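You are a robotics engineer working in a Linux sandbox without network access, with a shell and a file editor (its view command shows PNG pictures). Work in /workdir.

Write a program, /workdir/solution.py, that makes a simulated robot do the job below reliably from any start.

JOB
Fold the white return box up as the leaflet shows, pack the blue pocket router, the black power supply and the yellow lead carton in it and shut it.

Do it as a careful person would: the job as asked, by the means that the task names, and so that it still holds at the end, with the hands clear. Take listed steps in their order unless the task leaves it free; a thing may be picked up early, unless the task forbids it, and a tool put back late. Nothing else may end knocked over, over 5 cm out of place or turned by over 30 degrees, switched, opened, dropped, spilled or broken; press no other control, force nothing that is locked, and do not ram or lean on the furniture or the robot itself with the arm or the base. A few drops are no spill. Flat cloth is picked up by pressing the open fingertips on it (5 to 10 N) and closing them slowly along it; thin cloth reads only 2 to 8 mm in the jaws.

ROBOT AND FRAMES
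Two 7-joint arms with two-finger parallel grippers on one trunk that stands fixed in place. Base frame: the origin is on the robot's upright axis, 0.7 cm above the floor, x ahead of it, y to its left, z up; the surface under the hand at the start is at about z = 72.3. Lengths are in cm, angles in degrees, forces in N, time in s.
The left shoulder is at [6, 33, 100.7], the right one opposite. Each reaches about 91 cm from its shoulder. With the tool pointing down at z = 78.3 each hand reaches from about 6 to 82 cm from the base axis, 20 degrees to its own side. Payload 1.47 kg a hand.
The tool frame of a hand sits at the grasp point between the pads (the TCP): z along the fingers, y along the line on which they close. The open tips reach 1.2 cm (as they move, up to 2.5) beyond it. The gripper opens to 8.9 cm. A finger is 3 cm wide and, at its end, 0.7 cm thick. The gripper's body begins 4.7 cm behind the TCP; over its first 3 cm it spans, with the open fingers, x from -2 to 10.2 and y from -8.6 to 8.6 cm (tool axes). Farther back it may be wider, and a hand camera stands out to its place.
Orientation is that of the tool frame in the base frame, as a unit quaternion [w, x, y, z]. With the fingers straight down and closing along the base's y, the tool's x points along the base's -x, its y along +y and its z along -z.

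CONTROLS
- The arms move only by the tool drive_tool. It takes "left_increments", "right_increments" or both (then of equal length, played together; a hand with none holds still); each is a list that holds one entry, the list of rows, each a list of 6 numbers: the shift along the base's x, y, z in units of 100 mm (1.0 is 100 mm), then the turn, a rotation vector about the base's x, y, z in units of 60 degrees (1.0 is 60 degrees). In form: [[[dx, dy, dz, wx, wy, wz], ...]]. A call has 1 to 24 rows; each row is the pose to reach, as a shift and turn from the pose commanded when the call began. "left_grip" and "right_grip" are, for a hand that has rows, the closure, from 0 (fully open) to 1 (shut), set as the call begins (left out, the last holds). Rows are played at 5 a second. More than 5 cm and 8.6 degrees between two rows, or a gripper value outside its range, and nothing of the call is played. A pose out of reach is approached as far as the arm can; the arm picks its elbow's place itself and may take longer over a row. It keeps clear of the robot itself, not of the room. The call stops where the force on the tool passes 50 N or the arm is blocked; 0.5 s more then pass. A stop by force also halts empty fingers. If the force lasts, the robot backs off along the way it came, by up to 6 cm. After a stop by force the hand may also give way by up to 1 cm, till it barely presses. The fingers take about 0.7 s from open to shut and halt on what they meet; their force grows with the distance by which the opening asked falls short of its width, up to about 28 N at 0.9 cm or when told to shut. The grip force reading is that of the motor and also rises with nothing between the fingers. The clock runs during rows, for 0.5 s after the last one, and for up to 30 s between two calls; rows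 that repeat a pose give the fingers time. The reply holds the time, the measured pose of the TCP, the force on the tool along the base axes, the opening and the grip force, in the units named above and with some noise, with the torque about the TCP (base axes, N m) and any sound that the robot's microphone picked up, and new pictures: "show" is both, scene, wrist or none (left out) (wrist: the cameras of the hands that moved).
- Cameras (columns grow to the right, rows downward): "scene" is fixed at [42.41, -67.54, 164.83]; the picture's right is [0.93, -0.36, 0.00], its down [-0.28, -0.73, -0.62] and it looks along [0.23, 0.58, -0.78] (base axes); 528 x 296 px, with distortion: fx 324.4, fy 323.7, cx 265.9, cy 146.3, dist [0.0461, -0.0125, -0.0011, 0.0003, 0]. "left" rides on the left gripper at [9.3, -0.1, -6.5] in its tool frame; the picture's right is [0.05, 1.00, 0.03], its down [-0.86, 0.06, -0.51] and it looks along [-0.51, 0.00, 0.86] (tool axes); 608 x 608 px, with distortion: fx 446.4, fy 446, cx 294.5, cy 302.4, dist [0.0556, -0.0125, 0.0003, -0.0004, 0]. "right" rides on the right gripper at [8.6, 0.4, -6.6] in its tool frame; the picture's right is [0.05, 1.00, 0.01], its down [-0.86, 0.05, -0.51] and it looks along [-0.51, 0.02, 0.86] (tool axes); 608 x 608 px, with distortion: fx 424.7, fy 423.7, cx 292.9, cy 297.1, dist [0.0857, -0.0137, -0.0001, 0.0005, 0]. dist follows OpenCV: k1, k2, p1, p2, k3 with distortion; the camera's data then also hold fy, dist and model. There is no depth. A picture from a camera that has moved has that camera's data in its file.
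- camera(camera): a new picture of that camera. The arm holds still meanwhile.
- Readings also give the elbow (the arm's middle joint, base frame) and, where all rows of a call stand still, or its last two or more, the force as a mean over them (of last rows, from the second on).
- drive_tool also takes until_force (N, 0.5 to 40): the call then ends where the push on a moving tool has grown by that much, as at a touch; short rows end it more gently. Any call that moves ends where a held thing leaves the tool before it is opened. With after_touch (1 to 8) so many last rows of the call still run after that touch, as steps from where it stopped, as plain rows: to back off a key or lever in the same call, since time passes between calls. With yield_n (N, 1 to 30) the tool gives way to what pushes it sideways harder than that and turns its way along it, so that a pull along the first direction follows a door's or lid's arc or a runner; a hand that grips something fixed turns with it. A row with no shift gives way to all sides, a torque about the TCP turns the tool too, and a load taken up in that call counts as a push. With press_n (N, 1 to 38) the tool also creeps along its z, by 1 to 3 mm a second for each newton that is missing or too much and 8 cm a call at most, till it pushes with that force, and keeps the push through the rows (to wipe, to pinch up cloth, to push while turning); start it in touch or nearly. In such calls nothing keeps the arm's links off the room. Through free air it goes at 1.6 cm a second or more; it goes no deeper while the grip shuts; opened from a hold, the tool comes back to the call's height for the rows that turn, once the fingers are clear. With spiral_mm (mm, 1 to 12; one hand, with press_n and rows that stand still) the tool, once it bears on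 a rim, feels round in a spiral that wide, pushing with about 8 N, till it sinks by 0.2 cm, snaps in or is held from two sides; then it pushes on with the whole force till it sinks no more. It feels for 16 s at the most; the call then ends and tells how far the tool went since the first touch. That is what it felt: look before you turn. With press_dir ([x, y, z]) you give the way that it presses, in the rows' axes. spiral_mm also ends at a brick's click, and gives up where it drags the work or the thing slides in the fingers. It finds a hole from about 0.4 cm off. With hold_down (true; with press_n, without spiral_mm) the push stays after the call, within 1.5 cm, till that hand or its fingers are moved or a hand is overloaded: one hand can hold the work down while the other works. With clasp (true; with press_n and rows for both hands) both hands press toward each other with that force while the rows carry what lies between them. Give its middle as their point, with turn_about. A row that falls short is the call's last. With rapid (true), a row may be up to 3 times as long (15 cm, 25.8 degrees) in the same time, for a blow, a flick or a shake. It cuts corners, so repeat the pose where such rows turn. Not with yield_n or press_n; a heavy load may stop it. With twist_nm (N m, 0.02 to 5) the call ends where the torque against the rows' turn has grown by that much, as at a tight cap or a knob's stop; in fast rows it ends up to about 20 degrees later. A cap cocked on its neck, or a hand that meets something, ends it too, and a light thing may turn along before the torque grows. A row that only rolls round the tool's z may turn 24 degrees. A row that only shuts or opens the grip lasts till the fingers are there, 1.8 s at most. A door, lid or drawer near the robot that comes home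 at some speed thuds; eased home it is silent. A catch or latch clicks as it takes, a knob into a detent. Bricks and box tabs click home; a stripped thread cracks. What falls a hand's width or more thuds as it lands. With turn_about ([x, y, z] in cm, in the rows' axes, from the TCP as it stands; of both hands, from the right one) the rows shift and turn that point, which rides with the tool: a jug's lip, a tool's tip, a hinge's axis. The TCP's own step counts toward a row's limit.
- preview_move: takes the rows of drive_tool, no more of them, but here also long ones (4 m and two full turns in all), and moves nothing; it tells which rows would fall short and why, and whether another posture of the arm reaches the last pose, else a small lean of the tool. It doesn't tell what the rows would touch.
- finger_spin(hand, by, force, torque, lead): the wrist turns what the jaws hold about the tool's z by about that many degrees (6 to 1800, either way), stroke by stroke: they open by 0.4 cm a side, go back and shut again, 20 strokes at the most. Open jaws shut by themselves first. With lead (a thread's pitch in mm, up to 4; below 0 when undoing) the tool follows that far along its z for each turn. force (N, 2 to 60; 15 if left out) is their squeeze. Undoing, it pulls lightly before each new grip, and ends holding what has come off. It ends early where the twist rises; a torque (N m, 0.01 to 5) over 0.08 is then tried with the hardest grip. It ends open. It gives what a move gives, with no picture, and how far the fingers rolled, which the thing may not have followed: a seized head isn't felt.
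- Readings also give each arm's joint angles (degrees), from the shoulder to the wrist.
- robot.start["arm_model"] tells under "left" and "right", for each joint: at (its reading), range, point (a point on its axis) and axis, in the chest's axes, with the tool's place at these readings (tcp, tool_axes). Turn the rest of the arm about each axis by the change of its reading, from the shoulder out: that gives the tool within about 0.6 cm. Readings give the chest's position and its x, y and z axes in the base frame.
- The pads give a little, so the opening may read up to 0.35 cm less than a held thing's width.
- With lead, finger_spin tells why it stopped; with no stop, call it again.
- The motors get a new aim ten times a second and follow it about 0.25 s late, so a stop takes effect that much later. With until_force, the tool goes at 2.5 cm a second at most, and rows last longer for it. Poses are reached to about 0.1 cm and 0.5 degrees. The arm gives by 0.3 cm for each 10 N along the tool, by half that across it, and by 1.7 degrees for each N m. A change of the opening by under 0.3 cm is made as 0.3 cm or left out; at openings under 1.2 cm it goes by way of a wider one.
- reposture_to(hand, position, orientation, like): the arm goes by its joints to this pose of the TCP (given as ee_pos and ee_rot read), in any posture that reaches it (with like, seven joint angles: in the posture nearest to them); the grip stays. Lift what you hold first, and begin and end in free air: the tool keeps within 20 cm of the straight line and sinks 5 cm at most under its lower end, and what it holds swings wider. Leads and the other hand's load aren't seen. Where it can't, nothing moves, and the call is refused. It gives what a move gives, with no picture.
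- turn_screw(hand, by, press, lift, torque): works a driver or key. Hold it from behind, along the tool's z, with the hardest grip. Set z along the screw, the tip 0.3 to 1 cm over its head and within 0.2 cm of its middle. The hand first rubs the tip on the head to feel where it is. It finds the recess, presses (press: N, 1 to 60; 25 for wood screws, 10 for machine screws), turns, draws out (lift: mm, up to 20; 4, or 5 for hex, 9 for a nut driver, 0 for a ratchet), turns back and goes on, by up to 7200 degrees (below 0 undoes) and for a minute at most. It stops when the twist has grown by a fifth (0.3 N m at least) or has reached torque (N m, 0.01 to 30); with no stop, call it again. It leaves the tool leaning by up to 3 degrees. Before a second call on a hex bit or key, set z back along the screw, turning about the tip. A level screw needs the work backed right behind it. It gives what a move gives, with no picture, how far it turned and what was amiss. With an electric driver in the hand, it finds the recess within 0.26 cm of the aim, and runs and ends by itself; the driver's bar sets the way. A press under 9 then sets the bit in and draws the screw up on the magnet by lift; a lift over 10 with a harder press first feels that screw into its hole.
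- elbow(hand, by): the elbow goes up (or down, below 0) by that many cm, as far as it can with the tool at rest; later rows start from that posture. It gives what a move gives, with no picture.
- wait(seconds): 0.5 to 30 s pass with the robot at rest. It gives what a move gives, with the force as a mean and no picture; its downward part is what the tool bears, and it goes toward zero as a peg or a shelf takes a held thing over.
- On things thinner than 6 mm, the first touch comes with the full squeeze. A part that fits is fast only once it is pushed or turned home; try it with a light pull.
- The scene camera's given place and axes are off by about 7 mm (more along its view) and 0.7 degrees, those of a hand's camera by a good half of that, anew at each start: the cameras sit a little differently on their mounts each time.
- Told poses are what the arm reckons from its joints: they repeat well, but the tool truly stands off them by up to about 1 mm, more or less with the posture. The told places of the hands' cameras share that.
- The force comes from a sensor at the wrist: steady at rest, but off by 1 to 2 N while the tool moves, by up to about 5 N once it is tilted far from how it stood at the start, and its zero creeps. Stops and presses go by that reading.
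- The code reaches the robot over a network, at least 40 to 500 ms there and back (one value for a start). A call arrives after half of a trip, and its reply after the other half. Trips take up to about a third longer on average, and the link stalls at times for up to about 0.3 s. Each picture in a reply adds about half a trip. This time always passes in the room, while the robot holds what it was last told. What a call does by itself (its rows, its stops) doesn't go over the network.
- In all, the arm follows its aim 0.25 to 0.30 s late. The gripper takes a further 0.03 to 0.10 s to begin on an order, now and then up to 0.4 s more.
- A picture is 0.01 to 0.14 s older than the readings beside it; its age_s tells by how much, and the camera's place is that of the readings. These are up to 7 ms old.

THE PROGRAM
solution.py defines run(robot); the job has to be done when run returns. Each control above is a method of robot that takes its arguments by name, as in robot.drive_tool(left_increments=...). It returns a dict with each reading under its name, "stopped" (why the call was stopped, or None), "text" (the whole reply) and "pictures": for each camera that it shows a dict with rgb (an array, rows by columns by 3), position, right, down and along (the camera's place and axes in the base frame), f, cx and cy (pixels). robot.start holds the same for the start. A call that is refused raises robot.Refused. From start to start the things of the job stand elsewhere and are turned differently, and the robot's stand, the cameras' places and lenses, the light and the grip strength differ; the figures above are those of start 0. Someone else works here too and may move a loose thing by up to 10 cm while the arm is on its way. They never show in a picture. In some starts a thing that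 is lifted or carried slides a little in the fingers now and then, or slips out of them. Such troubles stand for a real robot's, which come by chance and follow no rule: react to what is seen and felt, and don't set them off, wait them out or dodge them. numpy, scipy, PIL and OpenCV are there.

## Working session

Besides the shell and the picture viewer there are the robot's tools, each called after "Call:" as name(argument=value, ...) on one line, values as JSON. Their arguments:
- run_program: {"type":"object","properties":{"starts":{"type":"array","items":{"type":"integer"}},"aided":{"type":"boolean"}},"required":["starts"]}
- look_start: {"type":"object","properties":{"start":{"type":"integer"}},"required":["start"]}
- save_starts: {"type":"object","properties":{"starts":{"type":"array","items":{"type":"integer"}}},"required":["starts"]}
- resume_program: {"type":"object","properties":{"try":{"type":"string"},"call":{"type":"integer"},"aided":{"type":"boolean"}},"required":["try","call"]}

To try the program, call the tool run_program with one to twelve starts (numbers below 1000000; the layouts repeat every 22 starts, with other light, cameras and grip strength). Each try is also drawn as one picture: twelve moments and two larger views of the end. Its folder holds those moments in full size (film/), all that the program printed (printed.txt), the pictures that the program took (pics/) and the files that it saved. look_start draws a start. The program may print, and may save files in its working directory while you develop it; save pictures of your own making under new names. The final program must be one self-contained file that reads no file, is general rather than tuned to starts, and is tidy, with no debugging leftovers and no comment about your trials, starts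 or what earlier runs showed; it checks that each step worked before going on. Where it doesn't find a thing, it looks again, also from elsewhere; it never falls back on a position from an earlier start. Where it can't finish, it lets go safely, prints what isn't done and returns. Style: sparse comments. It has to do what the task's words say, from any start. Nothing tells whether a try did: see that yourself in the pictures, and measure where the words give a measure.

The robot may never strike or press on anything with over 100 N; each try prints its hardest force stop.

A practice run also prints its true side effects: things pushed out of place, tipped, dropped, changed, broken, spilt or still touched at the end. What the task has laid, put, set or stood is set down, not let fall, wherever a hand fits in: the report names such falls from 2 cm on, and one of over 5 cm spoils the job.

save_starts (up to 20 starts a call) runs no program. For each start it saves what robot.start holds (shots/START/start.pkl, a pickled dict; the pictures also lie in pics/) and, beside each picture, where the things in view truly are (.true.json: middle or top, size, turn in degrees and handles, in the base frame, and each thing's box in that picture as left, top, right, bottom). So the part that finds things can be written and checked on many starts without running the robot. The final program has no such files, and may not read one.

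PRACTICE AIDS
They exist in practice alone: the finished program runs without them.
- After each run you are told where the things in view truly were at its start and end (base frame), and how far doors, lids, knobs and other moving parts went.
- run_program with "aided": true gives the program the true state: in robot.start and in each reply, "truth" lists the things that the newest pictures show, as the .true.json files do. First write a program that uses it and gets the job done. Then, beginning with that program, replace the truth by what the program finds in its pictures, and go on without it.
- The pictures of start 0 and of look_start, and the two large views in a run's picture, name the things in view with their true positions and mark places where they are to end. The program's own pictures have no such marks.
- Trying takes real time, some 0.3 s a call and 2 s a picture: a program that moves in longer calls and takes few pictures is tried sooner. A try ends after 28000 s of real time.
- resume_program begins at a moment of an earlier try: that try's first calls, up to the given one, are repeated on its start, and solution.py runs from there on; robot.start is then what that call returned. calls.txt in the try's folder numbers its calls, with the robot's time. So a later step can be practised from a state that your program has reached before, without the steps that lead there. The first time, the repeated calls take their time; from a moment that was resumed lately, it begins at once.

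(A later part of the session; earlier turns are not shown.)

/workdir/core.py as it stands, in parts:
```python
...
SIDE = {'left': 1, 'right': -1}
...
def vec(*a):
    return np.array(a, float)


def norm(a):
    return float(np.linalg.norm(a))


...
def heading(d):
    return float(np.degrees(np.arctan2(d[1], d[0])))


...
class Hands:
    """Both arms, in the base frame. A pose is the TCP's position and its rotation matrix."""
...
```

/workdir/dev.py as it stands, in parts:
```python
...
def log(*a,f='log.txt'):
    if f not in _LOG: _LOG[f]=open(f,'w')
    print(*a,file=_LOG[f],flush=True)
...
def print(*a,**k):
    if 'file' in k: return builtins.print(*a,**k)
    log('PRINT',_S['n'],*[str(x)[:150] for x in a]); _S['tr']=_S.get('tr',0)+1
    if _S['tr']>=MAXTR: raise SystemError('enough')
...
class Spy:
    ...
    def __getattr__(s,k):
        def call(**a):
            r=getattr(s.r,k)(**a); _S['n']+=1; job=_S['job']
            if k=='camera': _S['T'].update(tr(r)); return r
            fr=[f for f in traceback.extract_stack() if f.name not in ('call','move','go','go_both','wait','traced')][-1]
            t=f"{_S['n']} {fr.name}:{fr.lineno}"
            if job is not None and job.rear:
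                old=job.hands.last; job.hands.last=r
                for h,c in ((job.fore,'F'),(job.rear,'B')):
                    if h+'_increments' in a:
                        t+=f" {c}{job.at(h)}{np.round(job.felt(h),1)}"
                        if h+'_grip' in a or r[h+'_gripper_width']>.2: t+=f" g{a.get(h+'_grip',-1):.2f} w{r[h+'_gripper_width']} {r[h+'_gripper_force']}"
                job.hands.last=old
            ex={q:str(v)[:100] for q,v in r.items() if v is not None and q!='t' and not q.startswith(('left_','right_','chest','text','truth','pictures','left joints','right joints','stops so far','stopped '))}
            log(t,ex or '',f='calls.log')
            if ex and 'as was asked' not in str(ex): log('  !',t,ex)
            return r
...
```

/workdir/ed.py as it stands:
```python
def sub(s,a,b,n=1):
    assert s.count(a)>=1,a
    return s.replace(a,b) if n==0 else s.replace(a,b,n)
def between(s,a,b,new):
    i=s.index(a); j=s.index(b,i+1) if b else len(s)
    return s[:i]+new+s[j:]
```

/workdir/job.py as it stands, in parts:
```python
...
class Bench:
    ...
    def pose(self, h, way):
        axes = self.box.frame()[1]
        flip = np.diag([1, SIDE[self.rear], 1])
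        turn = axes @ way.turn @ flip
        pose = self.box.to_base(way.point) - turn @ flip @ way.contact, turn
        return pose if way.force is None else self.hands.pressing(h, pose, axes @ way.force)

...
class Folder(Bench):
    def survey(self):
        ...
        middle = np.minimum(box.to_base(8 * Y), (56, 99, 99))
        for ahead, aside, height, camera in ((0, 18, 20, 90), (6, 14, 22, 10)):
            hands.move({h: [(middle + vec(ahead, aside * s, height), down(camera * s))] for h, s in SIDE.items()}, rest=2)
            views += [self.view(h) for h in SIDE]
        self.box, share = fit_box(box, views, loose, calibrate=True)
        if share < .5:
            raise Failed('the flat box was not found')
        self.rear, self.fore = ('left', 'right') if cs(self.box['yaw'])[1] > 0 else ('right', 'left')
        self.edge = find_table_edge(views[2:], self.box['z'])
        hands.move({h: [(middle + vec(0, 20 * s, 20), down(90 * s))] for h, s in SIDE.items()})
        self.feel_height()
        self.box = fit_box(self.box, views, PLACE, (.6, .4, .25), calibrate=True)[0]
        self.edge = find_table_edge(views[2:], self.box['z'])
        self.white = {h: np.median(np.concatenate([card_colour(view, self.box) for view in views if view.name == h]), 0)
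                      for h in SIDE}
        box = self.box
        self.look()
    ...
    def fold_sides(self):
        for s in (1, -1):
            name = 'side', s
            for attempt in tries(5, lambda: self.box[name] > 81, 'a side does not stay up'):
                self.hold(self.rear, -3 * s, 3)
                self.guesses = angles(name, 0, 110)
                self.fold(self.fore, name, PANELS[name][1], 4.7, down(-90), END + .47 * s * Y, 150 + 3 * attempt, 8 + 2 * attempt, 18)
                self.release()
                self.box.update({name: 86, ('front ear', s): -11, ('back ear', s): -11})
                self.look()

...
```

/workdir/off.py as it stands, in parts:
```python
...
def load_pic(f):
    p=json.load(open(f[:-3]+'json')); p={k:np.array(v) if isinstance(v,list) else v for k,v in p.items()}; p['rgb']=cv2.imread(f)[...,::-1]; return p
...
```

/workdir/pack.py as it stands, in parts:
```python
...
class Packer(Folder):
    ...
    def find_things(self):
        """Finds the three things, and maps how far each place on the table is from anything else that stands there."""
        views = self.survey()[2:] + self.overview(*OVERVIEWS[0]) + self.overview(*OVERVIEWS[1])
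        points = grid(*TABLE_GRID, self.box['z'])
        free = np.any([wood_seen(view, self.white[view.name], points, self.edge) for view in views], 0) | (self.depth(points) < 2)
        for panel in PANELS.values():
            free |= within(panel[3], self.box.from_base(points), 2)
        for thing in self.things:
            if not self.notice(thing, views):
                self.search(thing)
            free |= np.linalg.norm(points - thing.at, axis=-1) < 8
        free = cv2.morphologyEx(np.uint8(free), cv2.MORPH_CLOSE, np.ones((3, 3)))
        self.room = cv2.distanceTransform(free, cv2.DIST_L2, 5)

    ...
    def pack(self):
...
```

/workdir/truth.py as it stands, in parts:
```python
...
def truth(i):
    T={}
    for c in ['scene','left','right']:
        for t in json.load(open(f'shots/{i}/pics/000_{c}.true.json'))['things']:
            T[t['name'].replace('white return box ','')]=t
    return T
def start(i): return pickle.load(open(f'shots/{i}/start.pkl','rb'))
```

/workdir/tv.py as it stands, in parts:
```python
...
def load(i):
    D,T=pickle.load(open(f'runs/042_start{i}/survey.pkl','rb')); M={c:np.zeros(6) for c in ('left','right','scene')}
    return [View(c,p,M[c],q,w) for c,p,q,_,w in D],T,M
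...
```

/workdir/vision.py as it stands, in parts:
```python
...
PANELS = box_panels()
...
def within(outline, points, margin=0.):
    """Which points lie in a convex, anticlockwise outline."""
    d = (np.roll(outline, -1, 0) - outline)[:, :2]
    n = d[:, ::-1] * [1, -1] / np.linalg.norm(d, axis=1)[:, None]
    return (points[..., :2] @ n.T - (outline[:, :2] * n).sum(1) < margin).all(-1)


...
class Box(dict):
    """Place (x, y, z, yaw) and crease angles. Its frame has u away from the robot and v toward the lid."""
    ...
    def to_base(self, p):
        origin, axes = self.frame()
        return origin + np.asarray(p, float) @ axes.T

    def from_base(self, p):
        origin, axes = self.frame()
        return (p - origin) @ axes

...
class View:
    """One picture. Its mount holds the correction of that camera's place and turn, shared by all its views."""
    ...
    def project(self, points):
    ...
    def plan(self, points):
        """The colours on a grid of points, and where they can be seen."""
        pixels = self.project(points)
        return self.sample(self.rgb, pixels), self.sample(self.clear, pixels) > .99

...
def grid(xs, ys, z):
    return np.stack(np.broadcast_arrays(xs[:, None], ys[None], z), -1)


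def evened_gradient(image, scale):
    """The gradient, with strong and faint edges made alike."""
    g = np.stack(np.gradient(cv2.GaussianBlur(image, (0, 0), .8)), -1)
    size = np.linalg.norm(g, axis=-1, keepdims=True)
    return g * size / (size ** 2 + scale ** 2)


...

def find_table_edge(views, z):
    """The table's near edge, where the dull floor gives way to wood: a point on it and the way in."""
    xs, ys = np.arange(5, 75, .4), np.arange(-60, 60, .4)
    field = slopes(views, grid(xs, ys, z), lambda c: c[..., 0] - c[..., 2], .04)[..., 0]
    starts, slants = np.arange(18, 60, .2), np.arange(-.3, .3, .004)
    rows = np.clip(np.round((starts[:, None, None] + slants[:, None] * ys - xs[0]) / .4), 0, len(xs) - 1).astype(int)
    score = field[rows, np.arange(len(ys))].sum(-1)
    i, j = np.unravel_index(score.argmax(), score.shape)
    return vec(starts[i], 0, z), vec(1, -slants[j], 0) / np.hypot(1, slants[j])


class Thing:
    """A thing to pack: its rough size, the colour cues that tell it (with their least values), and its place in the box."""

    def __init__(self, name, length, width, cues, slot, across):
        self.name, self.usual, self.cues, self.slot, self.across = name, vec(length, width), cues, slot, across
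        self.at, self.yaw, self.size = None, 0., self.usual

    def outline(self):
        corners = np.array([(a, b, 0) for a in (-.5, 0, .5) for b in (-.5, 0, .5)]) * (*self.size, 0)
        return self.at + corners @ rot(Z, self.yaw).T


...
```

Call:
resume_program(try="058_start2", call=214, aided=true)

```text
start 2: the program ran to its end; ended at 471 s after 46 calls; force stops 0; side effects: none; picture: runs/059_start2/film.png
truly, at the start (base frame, cm): white return box middle [58.9, -15.7, 73.9], turned 30.0 degrees; blue pocket router middle [62.4, 25.1, 74.9], turned 30.0 degrees; white return box inside top [58.8, -15.5, 74.0], turned 30.0 degrees; black power supply middle [70.1, -54.4, 74.9], turned -107.0 degrees; yellow lead carton middle [56.9, -41.6, 74.8], turned -106.0 degrees; white return box left front ear middle [53.3, -31.2, 73.9], turned to -0.0 degrees (shut 90.0, open 0.0); white return box left lid wing middle [38.6, -3.3, 73.9], turned to 0.0 degrees (shut 90.0, open 0.0); white return box lid flap middle [44.0, 10.5, 73.9], turned to 0.0 degrees (shut 90.0, open 0.0); white return box lid middle [48.7, 2.2, 73.9], turned to 0.0 degrees (shut 90.0, open 0.0); white return box left side middle [48.0, -21.9, 73.9], turned to 0.0 degrees (shut 90.0, open 0.0); white return box left back ear middle [42.8, -12.8, 73.9], turned to 0.0 degrees (shut 90.0, open 0.0); white return box back wall middle [53.7, -6.5, 73.9], turned to -0.0 degrees (shut 90.0, open 0.0); white return box right lid wing middle [58.6, 8.1, 73.9], turned to 0.0 degrees (shut 90.0, open 0.0); white return box front wall middle [64.1, -24.8, 73.9], turned to -0.0 degrees (shut 90.0, open 0.0); white return box wall top middle [65.4, -27.2, 73.9],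 turned to -0.0 degrees (shut 90.0, open 0.0); white return box inner wall middle [66.7, -29.5, 73.9], turned to -0.0 degrees (shut 90.0, open 0.0)
truly, at the end (base frame, cm): white return box middle [55.2, -9.3, 73.9], turned -2.0 degrees; blue pocket router middle [67.2, 33.8, 74.9], turned 30.0 degrees; white return box inside top [55.2, -9.1, 74.1], turned -2.0 degrees; black power supply middle [70.1, -54.4, 74.9], turned -107.0 degrees; yellow lead carton middle [59.9, -44.6, 74.8], turned -106.0 degrees; white return box wall top middle [54.9, -17.1, 78.6], turned to 90.0 degrees (shut 90.0, open 0.0); white return box front wall middle [54.9, -17.5, 76.3], turned to 89.4 degrees (shut 90.0, open 0.0); white return box inner wall middle [54.9, -16.7, 76.3], turned to 89.1 degrees (shut 90.0, open 0.0); white return box lid flap middle [56.4, 20.8, 73.9], turned to 0.0 degrees (shut 90.0, open 0.0); white return box lid middle [56.1, 11.2, 73.9], turned to 0.0 degrees (shut 90.0, open 0.0); white return box right side middle [65.4, -9.7, 76.3], turned to 89.9 degrees (shut 90.0, open 0.0); white return box left side middle [45.1, -8.9, 76.3], turned to 89.9 degrees (shut 90.0, open 0.0); white return box right lid wing middle [67.6, 11.1, 73.9], turned to 0.0 degrees (shut 90.0, open 0.0); white return box left lid wing middle [44.6, 12.0, 73.9], turned to -0.0 degrees (shut 90.0, open 0.0); white return box back wall middle [55.7, 1.2, 73.9], turned to -0.0 degrees (shut 90.0, open 0.0); white return box right back ear middle [63.1, -1.5, 76.3], turned to 83.3 degrees (shut 90.0, open 0.0)
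truly, parts that move: white return box left front ear turns from 90 (shut) to 0 (open) degrees: -0 at the start, -36.6 to 156.7 on the way, 89.6 at the end; white return box left lid wing turns from 90 (shut) to 0 (open) degrees: 0 at the start, 0 to 0 on the way, -0 at the end; white return box lid flap turns from 90 (shut) to 0 (open) degrees: 0 at the start, 0 to 0 on the way, 0 at the end; white return box lid turns from 90 (shut) to 0 (open) degrees: 0 at the start, 0 to 0 on the way, 0 at the end; white return box left side turns from 90 (shut) to 0 (open) degrees: 0 at the start, 0 to 148.5 on the way, 89.9 at the end; white return box left back ear turns from 90 (shut) to 0 (open) degrees: 0 at the start, -36.6 to 157.1 on the way, 81.6 at the end; white return box back wall turns from 90 (shut) to 0 (open) degrees: -0 at the start, -0 to 1 on the way, -0 at the end; white return box right lid wing turns from 90 (shut) to 0 (open) degrees: 0 at the start, 0 to 0 on the way, 0 at the end
```

Call:
resume_program(try="058_start19", call=220, aided=true)

```text
start 19: the program ran to its end; ended at 525 s after 50 calls; force stops 0; side effects: none; picture: runs/060_start19/film.png
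truly, at the start (base frame, cm): white return box middle [60.2, -1.1, 73.0], turned -16.0 degrees; blue pocket router middle [60.2, -29.0, 74.1], turned 73.0 degrees; white return box inside top [60.2, -1.0, 73.2], turned -16.0 degrees; black power supply middle [59.6, 39.1, 74.0], turned 101.0 degrees; yellow lead carton middle [77.9, -36.8, 74.0], turned -137.0 degrees; white return box left front ear middle [45.3, -8.1, 73.0], turned to -0.0 degrees (shut 90.0, open 0.0); white return box left back ear middle [51.0, 12.3, 73.0], turned to 0.0 degrees (shut 90.0, open 0.0); white return box left lid wing middle [54.7, 22.0, 73.0], turned to 0.0 degrees (shut 90.0, open 0.0); white return box inner wall middle [55.9, -16.4, 73.0], turned to 0.0 degrees (shut 90.0, open 0.0); white return box wall top middle [56.6, -13.9, 73.0], turned to -0.0 degrees (shut 90.0, open 0.0); white return box front wall middle [57.4, -11.3, 73.0], turned to -0.0 degrees (shut 90.0, open 0.0); white return box left side middle [48.1, 2.3, 73.0], turned to 0.0 degrees (shut 90.0, open 0.0); white return box back wall middle [63.0, 9.0, 73.0], turned to -0.0 degrees (shut 90.0, open 0.0); white return box lid middle [65.7, 18.6, 73.0], turned to 0.0 degrees (shut 90.0, open 0.0); white return box right front ear middle [69.3, -14.8, 73.0], turned to -0.0 degrees (shut 90.0, open 0.0); white return box lid flap middle [68.3, 27.8, 73.0], turned to 0.0 degrees (shut 90.0, open 0.0)
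truly, at the end (base frame, cm): white return box middle [55.7, -9.1, 73.0], turned -2.0 degrees; blue pocket router middle [67.3, -38.6, 74.1], turned 72.0 degrees; white return box inside top [55.8, -9.0, 73.2], turned -2.0 degrees; black power supply middle [59.6, 39.1, 74.0], turned 101.0 degrees; yellow lead carton middle [71.7, -49.3, 74.0], turned -138.0 degrees; white return box wall top middle [55.5, -17.0, 77.7], turned to 90.6 degrees (shut 90.0, open 0.0); white return box front wall middle [55.5, -17.3, 75.4], turned to 89.4 degrees (shut 90.0, open 0.0); white return box inner wall middle [55.5, -16.6, 75.4], turned to 88.5 degrees (shut 90.0, open 0.0); white return box right front ear middle [62.8, -17.2, 75.4], turned to 89.6 degrees (shut 90.0, open 0.0); white return box lid flap middle [56.6, 20.9, 73.0], turned to 0.0 degrees (shut 90.0, open 0.0); white return box lid middle [56.3, 11.4, 73.0], turned to -0.3 degrees (shut 90.0, open 0.0); white return box right side middle [65.9, -9.4, 75.4], turned to 89.8 degrees (shut 90.0, open 0.0); white return box left side middle [45.6, -8.8, 75.4], turned to 89.8 degrees (shut 90.0, open 0.0); white return box right lid wing middle [67.9, 11.3, 73.0], turned to 0.0 degrees (shut 90.0, open 0.0); white return box left lid wing middle [44.8, 12.0, 73.0], turned to 0.0 degrees (shut 90.0, open 0.0); white return box back wall middle [56.1, 1.4, 73.0], turned to 0.3 degrees (shut 90.0, open 0.0)
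truly, parts that move: white return box left front ear turns from 90 (shut) to 0 (open) degrees: -0 at the start, -31.4 to 159.6 on the way, 89.6 at the end; white return box left back ear turns from 90 (shut) to 0 (open) degrees: 0 at the start, -31.3 to 158 on the way, 82.8 at the end; white return box left lid wing turns from 90 (shut) to 0 (open) degrees: 0 at the start, 0 to 0 on the way, 0 at the end; white return box inner wall turns from 90 (shut) to 0 (open) degrees: 0 at the start, 0 to 108.4 on the way, 88.5 at the end; white return box wall top turns from 90 (shut) to 0 (open) degrees: -0 at the start, -0.1 to 98.1 on the way, 90.6 at the end; white return box front wall turns from 90 (shut) to 0 (open) degrees: -0 at the start, -0 to 90.6 on the way, 89.4 at the end; white return box left side turns from 90 (shut) to 0 (open) degrees: 0 at the start, 0 to 147.4 on the way, 89.8 at the end; white return box back wall turns from 90 (shut) to 0 (open) degrees: -0 at the start, -0 to 1.6 on the way, 0.3 at the end
```

Call:
resume_program(try="058_start20", call=251, aided=true)

```text
start 20: the program ran to its end; ended at 573 s after 48 calls; force stops 0; side effects: none; picture: runs/061_start20/film.png
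truly, at the start (base frame, cm): white return box middle [58.9, -8.0, 72.9], turned 1.0 degrees; blue pocket router middle [76.1, 37.7, 73.8], turned -34.0 degrees; white return box inside top [58.9, -7.8, 73.1], turned 1.0 degrees; black power supply middle [54.2, -32.8, 73.8], turned 34.0 degrees; yellow lead carton middle [84.0, -28.7, 73.9], turned -141.0 degrees; white return box left front ear middle [46.7, -19.1, 72.9], turned to -0.0 degrees (shut 90.0, open 0.0); white return box inner wall middle [59.3, -23.9, 72.9], turned to 0.0 degrees (shut 90.0, open 0.0); white return box wall top middle [59.3, -21.2, 72.9], turned to -0.0 degrees (shut 90.0, open 0.0); white return box front wall middle [59.2, -18.5, 72.9], turned to -0.0 degrees (shut 90.0, open 0.0); white return box left side middle [46.4, -8.3, 72.9], turned to 0.0 degrees (shut 90.0, open 0.0); white return box left lid wing middle [46.9, 12.5, 72.9], turned to 0.0 degrees (shut 90.0, open 0.0); white return box left back ear middle [46.2, 2.1, 72.9], turned to 0.0 degrees (shut 90.0, open 0.0); white return box lid middle [58.4, 12.5, 72.9], turned to 0.0 degrees (shut 90.0, open 0.0); white return box lid flap middle [58.2, 22.1, 72.9], turned to 0.0 degrees (shut 90.0, open 0.0); white return box right front ear middle [71.7, -18.4, 72.9], turned to -0.0 degrees (shut 90.0, open 0.0); white return box back wall middle [58.7, 2.5, 72.9], turned to -0.0 degrees (shut 90.0, open 0.0)
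truly, at the end (base frame, cm): white return box middle [56.1, -9.0, 72.9], turned 5.0 degrees; blue pocket router middle [76.1, 37.7, 73.8], turned -34.0 degrees; white return box inside top [56.1, -8.9, 73.1], turned 5.0 degrees; black power supply middle [59.4, -41.2, 73.8], turned 33.0 degrees; yellow lead carton middle [73.3, -35.9, 73.9], turned -138.0 degrees; white return box wall top middle [56.8, -16.9, 77.6], turned to 89.8 degrees (shut 90.0, open 0.0); white return box front wall middle [56.8, -17.2, 75.3], turned to 89.4 degrees (shut 90.0, open 0.0); white return box inner wall middle [56.8, -16.5, 75.3], turned to 89.3 degrees (shut 90.0, open 0.0); white return box right front ear middle [64.0, -16.2, 75.3], turned to 89.6 degrees (shut 90.0, open 0.0); white return box lid flap middle [53.3, 20.9, 72.9], turned to 0.0 degrees (shut 90.0, open 0.0); white return box lid middle [54.2, 11.4, 72.9], turned to -0.1 degrees (shut 90.0, open 0.0); white return box right side middle [66.2, -8.1, 75.3], turned to 90.0 degrees (shut 90.0, open 0.0); white return box left side middle [46.0, -10.0, 75.3], turned to 90.0 degrees (shut 90.0, open 0.0); white return box left lid wing middle [42.7, 10.7, 72.9], turned to 0.0 degrees (shut 90.0, open 0.0); white return box right lid wing middle [65.7, 12.8, 72.9], turned to 0.0 degrees (shut 90.0, open 0.0); white return box back wall middle [55.1, 1.5, 72.9], turned to 0.1 degrees (shut 90.0, open 0.0)
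truly, parts that move: white return box left front ear turns from 90 (shut) to 0 (open) degrees: -0 at the start, -33.5 to 158.5 on the way, 89.6 at the end; white return box inner wall turns from 90 (shut) to 0 (open) degrees: 0 at the start, 0 to 108.5 on the way, 89.3 at the end; white return box wall top turns from 90 (shut) to 0 (open) degrees: -0 at the start, -0 to 98.1 on the way, 89.8 at the end; white return box front wall turns from 90 (shut) to 0 (open) degrees: -0 at the start, -0 to 93 on the way, 89.4 at the end; white return box left side turns from 90 (shut) to 0 (open) degrees: 0 at the start, 0 to 147.8 on the way, 90 at the end; white return box left lid wing turns from 90 (shut) to 0 (open) degrees: 0 at the start, 0 to 0 on the way, 0 at the end; white return box left back ear turns from 90 (shut) to 0 (open) degrees: 0 at the start, -33.4 to 155.4 on the way, 81 at the end; white return box lid turns from 90 (shut) to 0 (open) degrees: 0 at the start, -0.1 to 0 on the way, -0.1 at the end
```

```bash
cd /workdir && for r in 059_start2 060_start19 061_start20; do echo "## $r"; grep -E "fold_front|lifted|raised|pressed|tucked|PRINT|heard" runs/$r/log.txt | sed "s/'//g; s/  */ /g; s/\[ /[/g; s/ \]/]/g; s/\([ [-]\)0\./\1./g" | cut -c1-130; done; ./C 060_start19 236 266 90 | grep -v "^[0-9]* \[[^a-z]*$" | sed 's/tuck_inner_wall://'
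```

```text
## 059_start2
226 lifted [-13.96 4.37][-3.9 1.3] front 44 top 17 inner 8 fear+ 85 bear+ 83 fear- 81 bear- 82
229 raised [-7.95 5.65][1.7 13.8] front 93 top 55 inner 13 fear+ 107 side- 79 fear- 109
231 pressed [-7.94 4.99][1.3 24.3] front 91 top 85 inner 5 side+ 89 fear+ 105 side- 89 fear- 104
251 tucked [-7.88 5.79][-.3 .3] top 78 inner 101
 ! 252 click_tabs:1006 F[-.27 -7.58 4.92][-4.6 -3.6 27.] B[.02 5.11 .84][.9 1.7 26.9] {heard: click, click}
260 fold_front t470 q0.75 (55.3,-9.1,87.7) err[.02 .11 .02]0.07 front 90/89 top 90/90 inner 90/89 side+ 90/90 fear+ 90/90 side- 90
## 060_start19
232 lifted [-13.77 4.48][-4.4 1.1] front 44 top 15 inner 9 fear+ 82 bear+ 84 fear- 83 bear- 83
235 raised [-7.96 5.49][1.6 12.8] front 90 top 66 inner 14 side+ 84 fear+ 101 fear- 102
237 pressed [-8.07 5.02][-.4 26.3] front 87 top 91 inner 6 side+ 90 fear+ 96 side- 90 fear- 98
261 tucked [-7.81 5.83][-.1 .6] top 78 inner 101
 ! 262 click_tabs:1006 F[-.24 -7.59 5.][-5.6 -4.9 28.8] B[-.04 5.1 .88][2. 1. 27.2] {heard: click, click}
270 fold_front t525 q0.67 (55.7,-9.1,88.3) front 90/89 top 90/91 inner 90/88 side+ 90/90 fear+ 90/90 side- 90/90 fear- 90/90 bear-
## 061_start20
263 lifted [-14.21 4.14][-3.9 .4] front 42 top 16 inner 9 fear+ 83 bear+ 84 fear- 83 bear- 81
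266 raised [-7.91 5.55][1.1 13.2] front 93 top 59 inner 13 side+ 81 fear+ 110 side- 80 fear- 111
268 pressed [-7.91 5.06][.8 24.5] front 91 top 84 inner 6 side+ 88 fear+ 108 side- 88 fear- 108
290 tucked [-7.82 5.85][-. .7] top 79 inner 100
 ! 291 click_tabs:1006 F[-.27 -7.55 4.98][-3.3 -2.2 26.8] B[-.03 5.02 .89][1.2 1.2 28.2] {heard: click, click}
299 fold_front t573 q0.77 (56.1,-8.9,95.3) front 90/89 top 90/90 inner 90/89 side+ 90/90 fear+ 90/90 side- 90/90 fear- 90/90
236 press_top:976 F[-.06 -8.07 5.02][-.8 -.4 26.3] B[-.01 5.17 .89][-.2 -1.7 30.2] 
238 roll_inner_wall:982 F[-.03 -3.83 1.31][.3 2.2 4.3] B[-.01 5.17 .89][-.8 -1.4 30.8] 
239 990 F[-.03 -3.88 .39][-. 3.2 1.8] B[-.01 5.17 .89][-.2 -1.9 29.2] 
240 994 F[.01 -4.31 .44][. 12.7 -3.5] B[-.01 5.18 .89][.2 -8.5 29.] 
241 [-4.31 .44][12.7 -3.5] top 96 inner 63 fear+ 90 fear- 90
242 994 F[-.03 -4.37 .52][.5 16.6 -3.7] B[-.02 5.15 .9][.2 -8.7 29.1] 
243 [-4.37 .52][16.6 -3.7] top 94 inner 66
244 994 F[-.03 -4.43 .53][-.7 16.1 -3.9] B[-.02 5.13 .91][.3 -9. 29.] 
245 [-4.43 .53][16.1 -3.9] top 92 inner 68
246 994 F[-.02 -4.75 .63][-1. 13.6 -3.5] B[-.02 5.11 .91][.5 -9.3 29.] 
247 [-4.75 .63][13.6 -3.5] top 84 inner 80
248 994 F[.02 -5.03 .74][-.8 14.1 -3.6] B[-.02 5.1 .92][.4 -9.3 29.2] 
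249 [-5.03 .74][14.1 -3.6] top 78 inner 90
250 994 F[-. -5.3 .86][-.9 14.1 -3.7] B[-.01 5.09 .93][.4 -9.4 29.3] 
251 [-5.3 .86][14.1 -3.7] front 89 top 74 inner 98
252 994 F[.01 -5.6 .92][-1. 13.5 -3.7] B[-.01 5.09 .93][.5 -9.5 29.4] 
253 [-5.6 .92][13.5 -3.7] top 70 inner 105 back 2
254 994 F[.05 -5.88 .97][.8 13. 1.3] B[-.03 5.11 .89][.6 -9.3 28.8] 
255 [-5.88 .97][13. 1.3] inner 108
256 994 F[.01 -6.12 .92][1. 14.4 -.4] B[-.03 5.09 .89][.5 -9.4 28.6] 
257 [-6.12 .92][14.4 -.4] top 72
258 997 F[-.03 -6. 1.04][-.3 -.1 .3] B[-.03 5.09 .88][1.1 -1.4 28.8] 
259 fold_front:1035 F[-. -.98 9.07][-.3 -.4 .4] B[-.04 5.09 .88][1. -1.2 28.8] 
260 click_tabs:1003 F[.01 -7.81 5.83][-.3 -.1 .6] B[-.04 5.09 .88][.8 -1.2 29.] 
262 click_tabs:1006 F[-.24 -7.59 5.][-5.6 -4.9 28.8] B[-.04 5.1 .88][2. 1. 27.2] {heard: c
263 click_tabs:1008 F[-.04 -7.76 6.05][.2 . .] B[-.04 5.1 .88][1. -1.2 28.6] 
264 release:721 B[-.07 5.1 .97][. .4 .2] 
265 rise:698 B[-.04 5.16 9.06][-.1 .4 -.2] 
266 rise:698 B[-.08 5.15 11.02][-.3 .5 .2] 
```

```bash
cd /workdir && head -8 runs/058_start12/log.txt | cut -c1-150; ls runs/058_start12/pics | head -24 | grep png | tr '\n' ' '; python3 - <<'EOF'
import cv2,glob,numpy as np
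fs=sorted(glob.glob('/workdir/runs/058_start12/pics/*.png'),key=lambda f:int(f.split('/')[-1].split('_')[0]))
fs=[f for f in fs if 'scene' not in f][:8]
ims=[cv2.resize(cv2.imread(f),(304,304)) for f in fs]
cv2.imwrite('/workdir/v/a.png',np.vstack([np.hstack(ims[:4]),np.hstack(ims[4:])]))
EOF
```

```text
21 survey t37 q0.85 (60.3,-5.0,82.3) err[-0.08  0.02 -0.09]-0.04
edge [19.6   0.   73.66] -0.2
  29 blue  True [ 51.14 -39.68] 70 [7.83 5.32] err[-0.16  0.12] 0
  29 black True [ 70.9 -45.2] 90 [6.1  3.69] err[0.1 0.8] 3
  29 yello True [81.64 25.29] 111 [9.7  4.85] err[ 0.04 -0.11] 1
32 lay_out t52 q0.88 (60.3,-5.1,82.3) err[-0.07  0.01 -0.09]-0.04
  ! 36 drag:849 F[-18.77 -20.22  -0.27][ 0.   0.1 -0. ] B[-24.03  20.59  -0.32][ 0.1  0.1 -0.1] {'heard': 'thud, thud'}
PRINT 42 Trouble: the box does not look as it should
000_left.png 000_right.png 000_scene.png 006_left.png 007_right.png 010_left.png 011_right.png 013_left.png 014_right.png 026_left.png 027_right.png 032_left.png 
```

View /workdir/v/a.png

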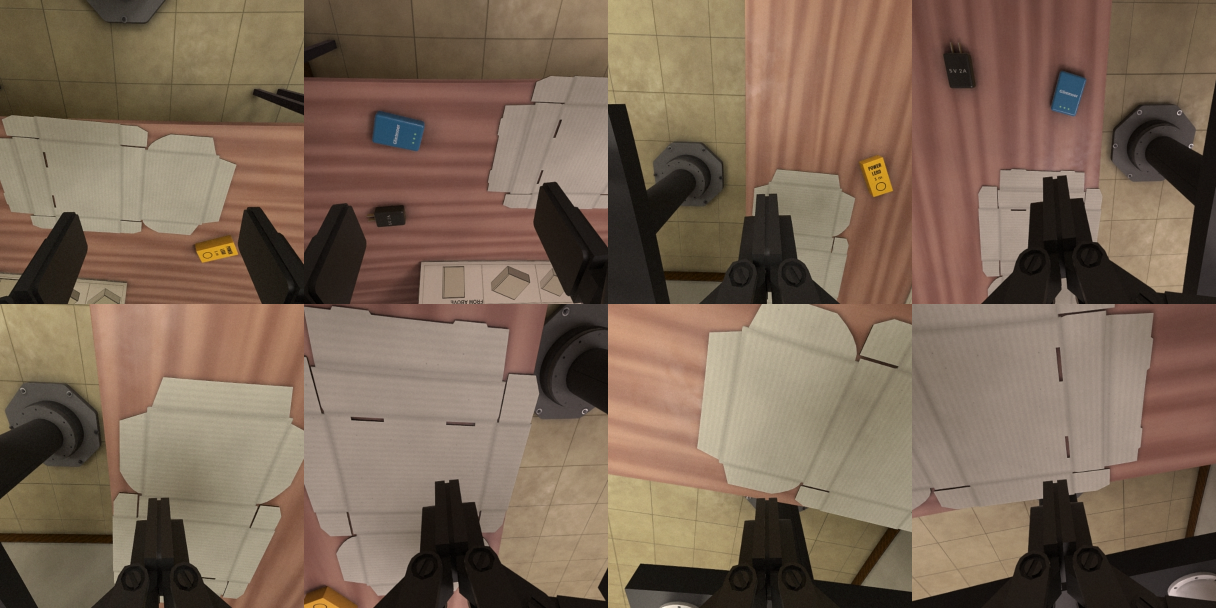

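```bash
cd /workdir && python3 - <<'EOF'
exec(open('/workdir/ed.py').read())
s=open('/workdir/vision.py').read()
s=between(s,"def find_table_edge","class Thing",'''def on_blank(box, points, margin):
    return np.any([within(panel[3], box.from_base(points), margin) for panel in PANELS.values()], 0)


def find_table_edge(views, box):
    """The line at which the colour round the blank begins in all views alike: a point on it and the way in."""
    xs, ys = np.arange(5, 75, .4), np.arange(-60, 60, .4)
    points = grid(xs, ys, box['z'])
    bare = ~on_blank(box, points, .5)
    table = bare & on_blank(box, points, 7) & (points[..., 0] > box['x'] - 8)
    starts, slants = np.arange(10, box['x'] - 6, .2), np.arange(-.3, .3, .004)
    rows = np.clip(np.round((starts[:, None, None] + slants[:, None] * ys - xs[0]) / .4), 0, len(xs) - 1).astype(int)
    score = 0
    for view in views:
        rgb, seen = view.plan(points)
        if (table & seen).any():
            tint = np.log(rgb) @ np.float32([[1, 0, 0], [-1, 1, .15], [0, -1, 0]])
            unlike = np.clip(np.linalg.norm(tint - np.median(tint[table & seen], 0), axis=-1), .06, .35)
            rise = evened_gradient(-unlike, .03)[..., 0] * cv2.erode(np.uint8(seen & bare), np.ones((5, 5)))
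            score = score + np.sqrt(np.maximum(rise[rows, np.arange(len(ys))].sum(-1), 0))
    i, j = np.unravel_index(score.argmax(), score.shape)
    global _score; _score=score,starts,i
    return vec(starts[i], 0, box['z']), vec(1, -slants[j], 0) / np.hypot(1, slants[j])


''')
open('/workdir/vision.py','w').write(s)
s=open('/workdir/job.py').read()
s=sub(s,"find_table_edge(views[2:], self.box['z'])","find_table_edge(views, self.box)",0)
s=sub(s,"8 + 2 * attempt, 18)","8 + 2 * attempt, 30)")
open('/workdir/job.py','w').write(s)
s=open('/workdir/pack.py').read()
s=sub(s,"""        for panel in PANELS.values():
            free |= within(panel[3], self.box.from_base(points), 2)
""","""        free |= on_blank(self.box, points, 2)
""")
open('/workdir/pack.py','w').write(s)
EOF
cat truth.py | head -20
cat > te.py <<'EOF'
"table edge test on saved surveys"
exec(open('/workdir/off.py').read())
import time
done=set()
for d in sorted(glob.glob('/workdir/runs/*/looks.pkl'))[::-1]:
    name=d.split('/')[-2]; st_=name.split('_')[1]
    if st_ in done: continue
    L=pickle.load(open(d,'rb')); l=L[0]
    if l['n']>30: continue
    done.add(st_); st=pickle.loads(zlib.decompress(base64.b64decode(l['state'])))
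    fs=[f for f in sorted(glob.glob(d[:-9]+'pics/*.png'),key=lambda f:int(f.split('/')[-1].split('_')[0])) if 'scene' not in f][:8]
    views=[]
    for k,f in enumerate(fs):
        h=f.split('_')[-1][:-4]; p=load_pic(f); A=np.array([p['right'],p['down'],p['along']]).T@np.array([[0,1,0],[-.86,0,-.51],[-.51,0,.86]])
        views.append(View(h,p,st['mounts'][h],(p['position']-A@vec(9,0,-6.5),A),8.9*(k<2)))
    t=time.time(); e=find_table_edge(views,Box(l['after'])); sc,xs,i=_score; m=sc.max(1)
    print(name,'old %.1f %.1f new %.1f %.1f'%(st['edge'][0][0],heading(st['edge'][1]),e[0][0],heading(e[1])),'score %.0f next %.0f'%(m[i],m[abs(xs-xs[i])>3].max()),'depth %.1f'%((Box(l['after']).to_base(0*Z)-e[0])@e[1]),'%.1fs'%(time.time()-t))
EOF
python3 te.py
```

```text
import json, pickle, numpy as np
def truth(i):
    T={}
    for c in ['scene','left','right']:
        for t in json.load(open(f'shots/{i}/pics/000_{c}.true.json'))['things']:
            T[t['name'].replace('white return box ','')]=t
    return T
def start(i): return pickle.load(open(f'shots/{i}/start.pkl','rb'))
058_start20 old 43.8 6.6 new 43.6 6.4 score 52 next 24 depth 14.4 1.0s
058_start2 old 45.8 -3.9 new 45.6 -4.1 score 50 next 24 depth 14.3 0.8s
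058_start19 old 44.8 -1.4 new 44.6 -1.4 score 54 next 19 depth 15.5 0.9s
058_start17 old 40.6 -0.0 new 40.6 -0.0 score 57 next 24 depth 16.0 0.8s
058_start13 old 40.0 5.3 new 39.8 5.3 score 55 next 22 depth 17.7 0.8s
058_start12 old 19.6 -0.2 new 46.0 -4.1 score 52 next 21 depth 14.7 0.8s
058_start11 old 23.6 -3.9 new 23.8 -3.9 score 48 next 22 depth 17.0 0.5s
058_start0 old 46.4 -4.3 new 46.2 -4.1 score 61 next 26 depth 17.7 0.9s
054_start16 old 41.6 6.8 new 41.6 6.8 score 50 next 20 depth 18.7 0.8s
```

```bash
cd /workdir && cat > te2.py <<'EOF'
exec(open('/workdir/off.py').read())
from truth import *
ims=[]
for i in range(22):
    T=truth(i); S=start(i); b=T['white return box inside'] if 'white return box inside' in T else T['inside']
    c=b.get('centre') or b.get('top'); l=T['lid']['centre']
    box=Box(x=c[0],y=c[1],z=c[2]-.3,yaw=heading(np.subtract(l,c)))
    class R: start=S
    H=Hands(R); views=[View(h,S['pictures'][h],np.zeros(6),H.pose(h),8.9) for h in SIDE]+[View('scene',S['pictures']['scene'],np.zeros(6))]
    e=find_table_edge(views,box); sc,xs,k=_score; m=sc.max(1)
    print(i,'%.1f %.1f'%(e[0][0],heading(e[1])),'score %.0f next %.0f'%(m[k],m[abs(xs-xs[k])>3].max()),'depth %.1f'%((box.to_base(0*Z)-e[0])@e[1]),end=' | ')
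    v=views[2]; im=v.data['rgb'][...,::-1].copy()
    for p in v.project(e[0]+np.arange(-60,60,4)[:,None]*np.cross(Z,e[1])): cv2.circle(im,tuple(np.int32(p)),2,(0,255,0),-1)
    ims.append(cv2.resize(im,(264,148)))
ims+=[ims[0]*0]*2
cv2.imwrite('v/a.png',np.vstack([np.hstack(ims[i:i+6]) for i in range(0,24,6)]))
EOF
python3 te2.py
```

```text
0 45.8 -4.6 score 18 next 14 depth 18.1 | 1 40.0 -0.7 score 26 next 13 depth 21.3 | 2 45.2 -3.4 score 19 next 13 depth 14.5 | 3 43.4 7.7 score 12 next 10 depth 17.7 | 4 41.0 -2.5 score 16 next 9 depth 23.5 | 5 46.4 3.7 score 11 next 10 depth 14.1 | 6 39.0 -5.0 score 18 next 10 depth 20.6 | 7 39.2 1.6 score 14 next 13 depth 15.6 | 8 40.0 0.5 score 18 next 10 depth 20.5 | 9 40.6 -0.0 score 20 next 13 depth 13.7 | Traceback (most recent call last):
  File "/workdir/te2.py", line 6, in <module>
    c=b.get('centre') or b.get('top'); l=T['lid']['centre']
                                         ~^^^^^^^
KeyError: 'lid'
```

View /workdir/v/a.png

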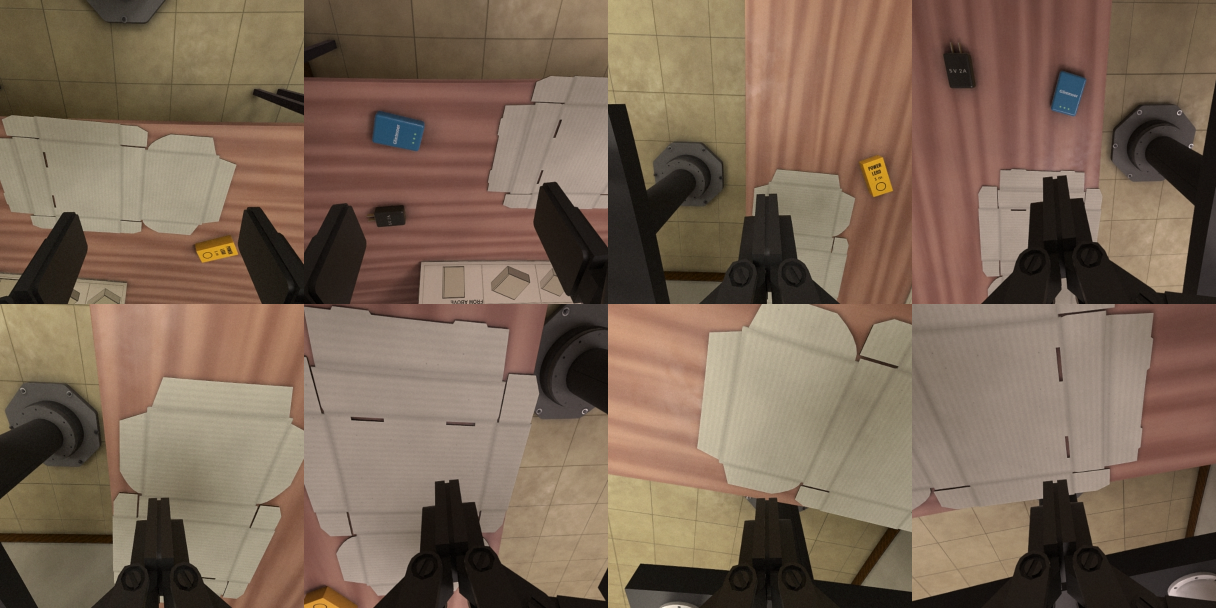

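```bash
cd /workdir && sed -i "s/l=T\['lid'\]\['centre'\]/l=next((T[k]['centre'] for k in ('lid','back wall','lid flap') if k in T),None) or 2*np.array(c)-T['front wall']['centre']/" te2.py && python3 te2.py | tr '|' '\n' | tail -13 | tr '\n' '|'
```

```text
 10 41.2 -3.2 score 20 next 13 depth 15.7 | 11 22.4 -3.9 score 14 next 8 depth 18.4 | 12 45.4 -4.8 score 16 next 11 depth 15.4 | 13 39.6 5.0 score 23 next 16 depth 17.9 | 14 41.2 -4.1 score 18 next 11 depth 15.9 | 15 49.8 -6.8 score 30 next 13 depth 16.1 | 16 41.2 6.8 score 27 next 13 depth 19.0 | 17 39.8 0.2 score 21 next 14 depth 16.8 | 18 40.6 -3.7 score 24 next 12 depth 18.5 | 19 44.2 -1.1 score 19 next 10 depth 16.0 | 20 42.8 6.8 score 27 next 13 depth 15.1 | 21 39.2 1.4 score 23 next 12 depth 26.3 | 
```

View /workdir/v/a.png

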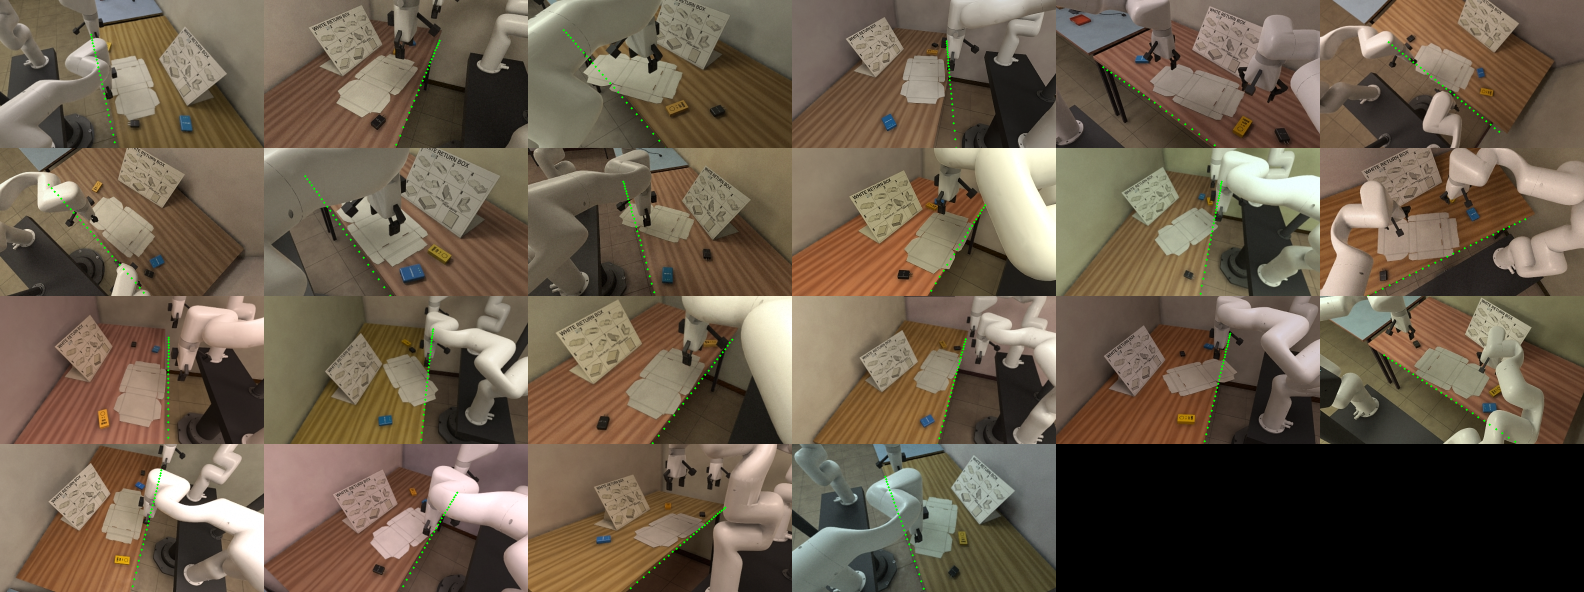

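```bash
cd /workdir && sed -i '/global _score/d' vision.py; ./M 058_start0 | cut -c1-600; grep -E "blue" runs/058_start0/calls.log | cut -c1-120; tail -25 runs/058_start17/log.txt | cut -c1-170; python3 tn.py 058_start20
```

```text
## 058_start0 | 21 survey (63.8,-1.4,-95.5) 
 edge [46.4 0. 72.24] -4.3
 | 61 lay_out (57.9,8.0,-94.3) ; 70 (56.8,8.9,-94.2) 
 ! 81 pull_closer:1306 B[40.58 54.98 6.63][-0.4 0.1 -0.6] {right hand out of reach, approached as far as the arm can: row 3 (row 3: the arm is stretched; short by 1.4 cm and 0.0 degrees)}
 PRINT 81 Trouble: a pose was out of reach
 ! 93 pull_closer:1306 B[40.64 55.04 6.89][-0.3 0. -0.9] {right hand out of reach, approached as far as the arm can: row 3 (row 3: the arm is stretched; short by 1.5 cm and 0.0 degrees)}
 PRINT 93 Trouble: a pose was out of reach
 ! 105 pull_closer:1306 B[40.59 55.08 6.69][-1.6 0.9 -0.4] {right hand out of reach, approached as far as the arm can: row 3 (row 3: the arm is stretched; short by 1.4 cm and 0.0 degrees)}
 PRINT 105 Trouble: a pose was out of reach
 ABORT

  466 yello False true [55.5, 6.1, 73.6]
  470 yello False true [55.5, 6.1, 73.6]
  478 yello True [55.1  6. ] 180 [8.59 4.45] err[-0.4 -0.1] -1
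  484 yello True [55.2  6. ] 180 [8.62 4.42] err[-0.3 -0.1] -1
  490 yello True [55.1  6. ] 180 [8.6  4.43] err[-0.4 -0.1] -1
  496 yello True [55.2  6. ] 180 [8.61 4.42] err[-0.3 -0.1] -1
  502 yello True [55.1  6. ] 180 [8.59 4.42] err[-0.4 -0.1] -1
  508 yello True [55.2  6. ] 180 [8.63 4.42] err[-0.3 -0.1] -1
  514 yello True [55.1  6. ] 180 [8.6  4.44] err[-0.4 -0.1] -1
  520 yello True [55.2  6. ] 180 [8.62 4.42] err[-0.3 -0.1] -1
  526 yello True [55.1  6. ] 180 [8.6  4.43] err[-0.4 -0.1] -1
PRINT 529 Trouble: the yellow lead carton could not be picked up
534 carry_out t947 q0.57 (51.6,9.1,-89.3)
  538 yello True [55.2  6. ] 180 [8.61 4.42] err[-0.3 -0.1] -1
  544 yello True [55.1  6. ] 180 [8.6  4.43] err[-0.4 -0.1] -1
  550 yello True [55.1  6. ] 180 [8.81 4.43] err[-0.4 -0.1] -1
  556 yello True [55.2  6. ] 180 [8.62 4.43] err[-0.3 -0.1] -1
  562 yello True [55.1  6. ] 180 [8.6  4.44] err[-0.4 -0.1] -1
  568 yello True [55.2  6. ] 180 [8.62 4.42] err[-0.3 -0.1] -1
  574 yello True [55.1  6. ] 180 [8.6  4.43] err[-0.4 -0.1] -1
  580 yello True [55.2  6. ] 180 [8.62 4.43] err[-0.3 -0.1] -1
  586 yello True [55.1  6. ] 180 [8.6  4.42] err[-0.4 -0.1] -1
  592 yello True [55.2  6. ] 180 [8.62 4.42] err[-0.3 -0.1] -1
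PRINT 595 Trouble: the yellow lead carton could not be picked up
ABORT
('black', False) 1 / 1 [0.39 1.54] [0.39 1.54]
('black', True) 4 / 4 [0.5  1.54] [0.79 3.04]
('blue', False) 1 / 1 [0.1  0.31] [0.1  0.31]
('yello', True) 3 / 3 [0.45 0.51] [0.52 0.71]
```

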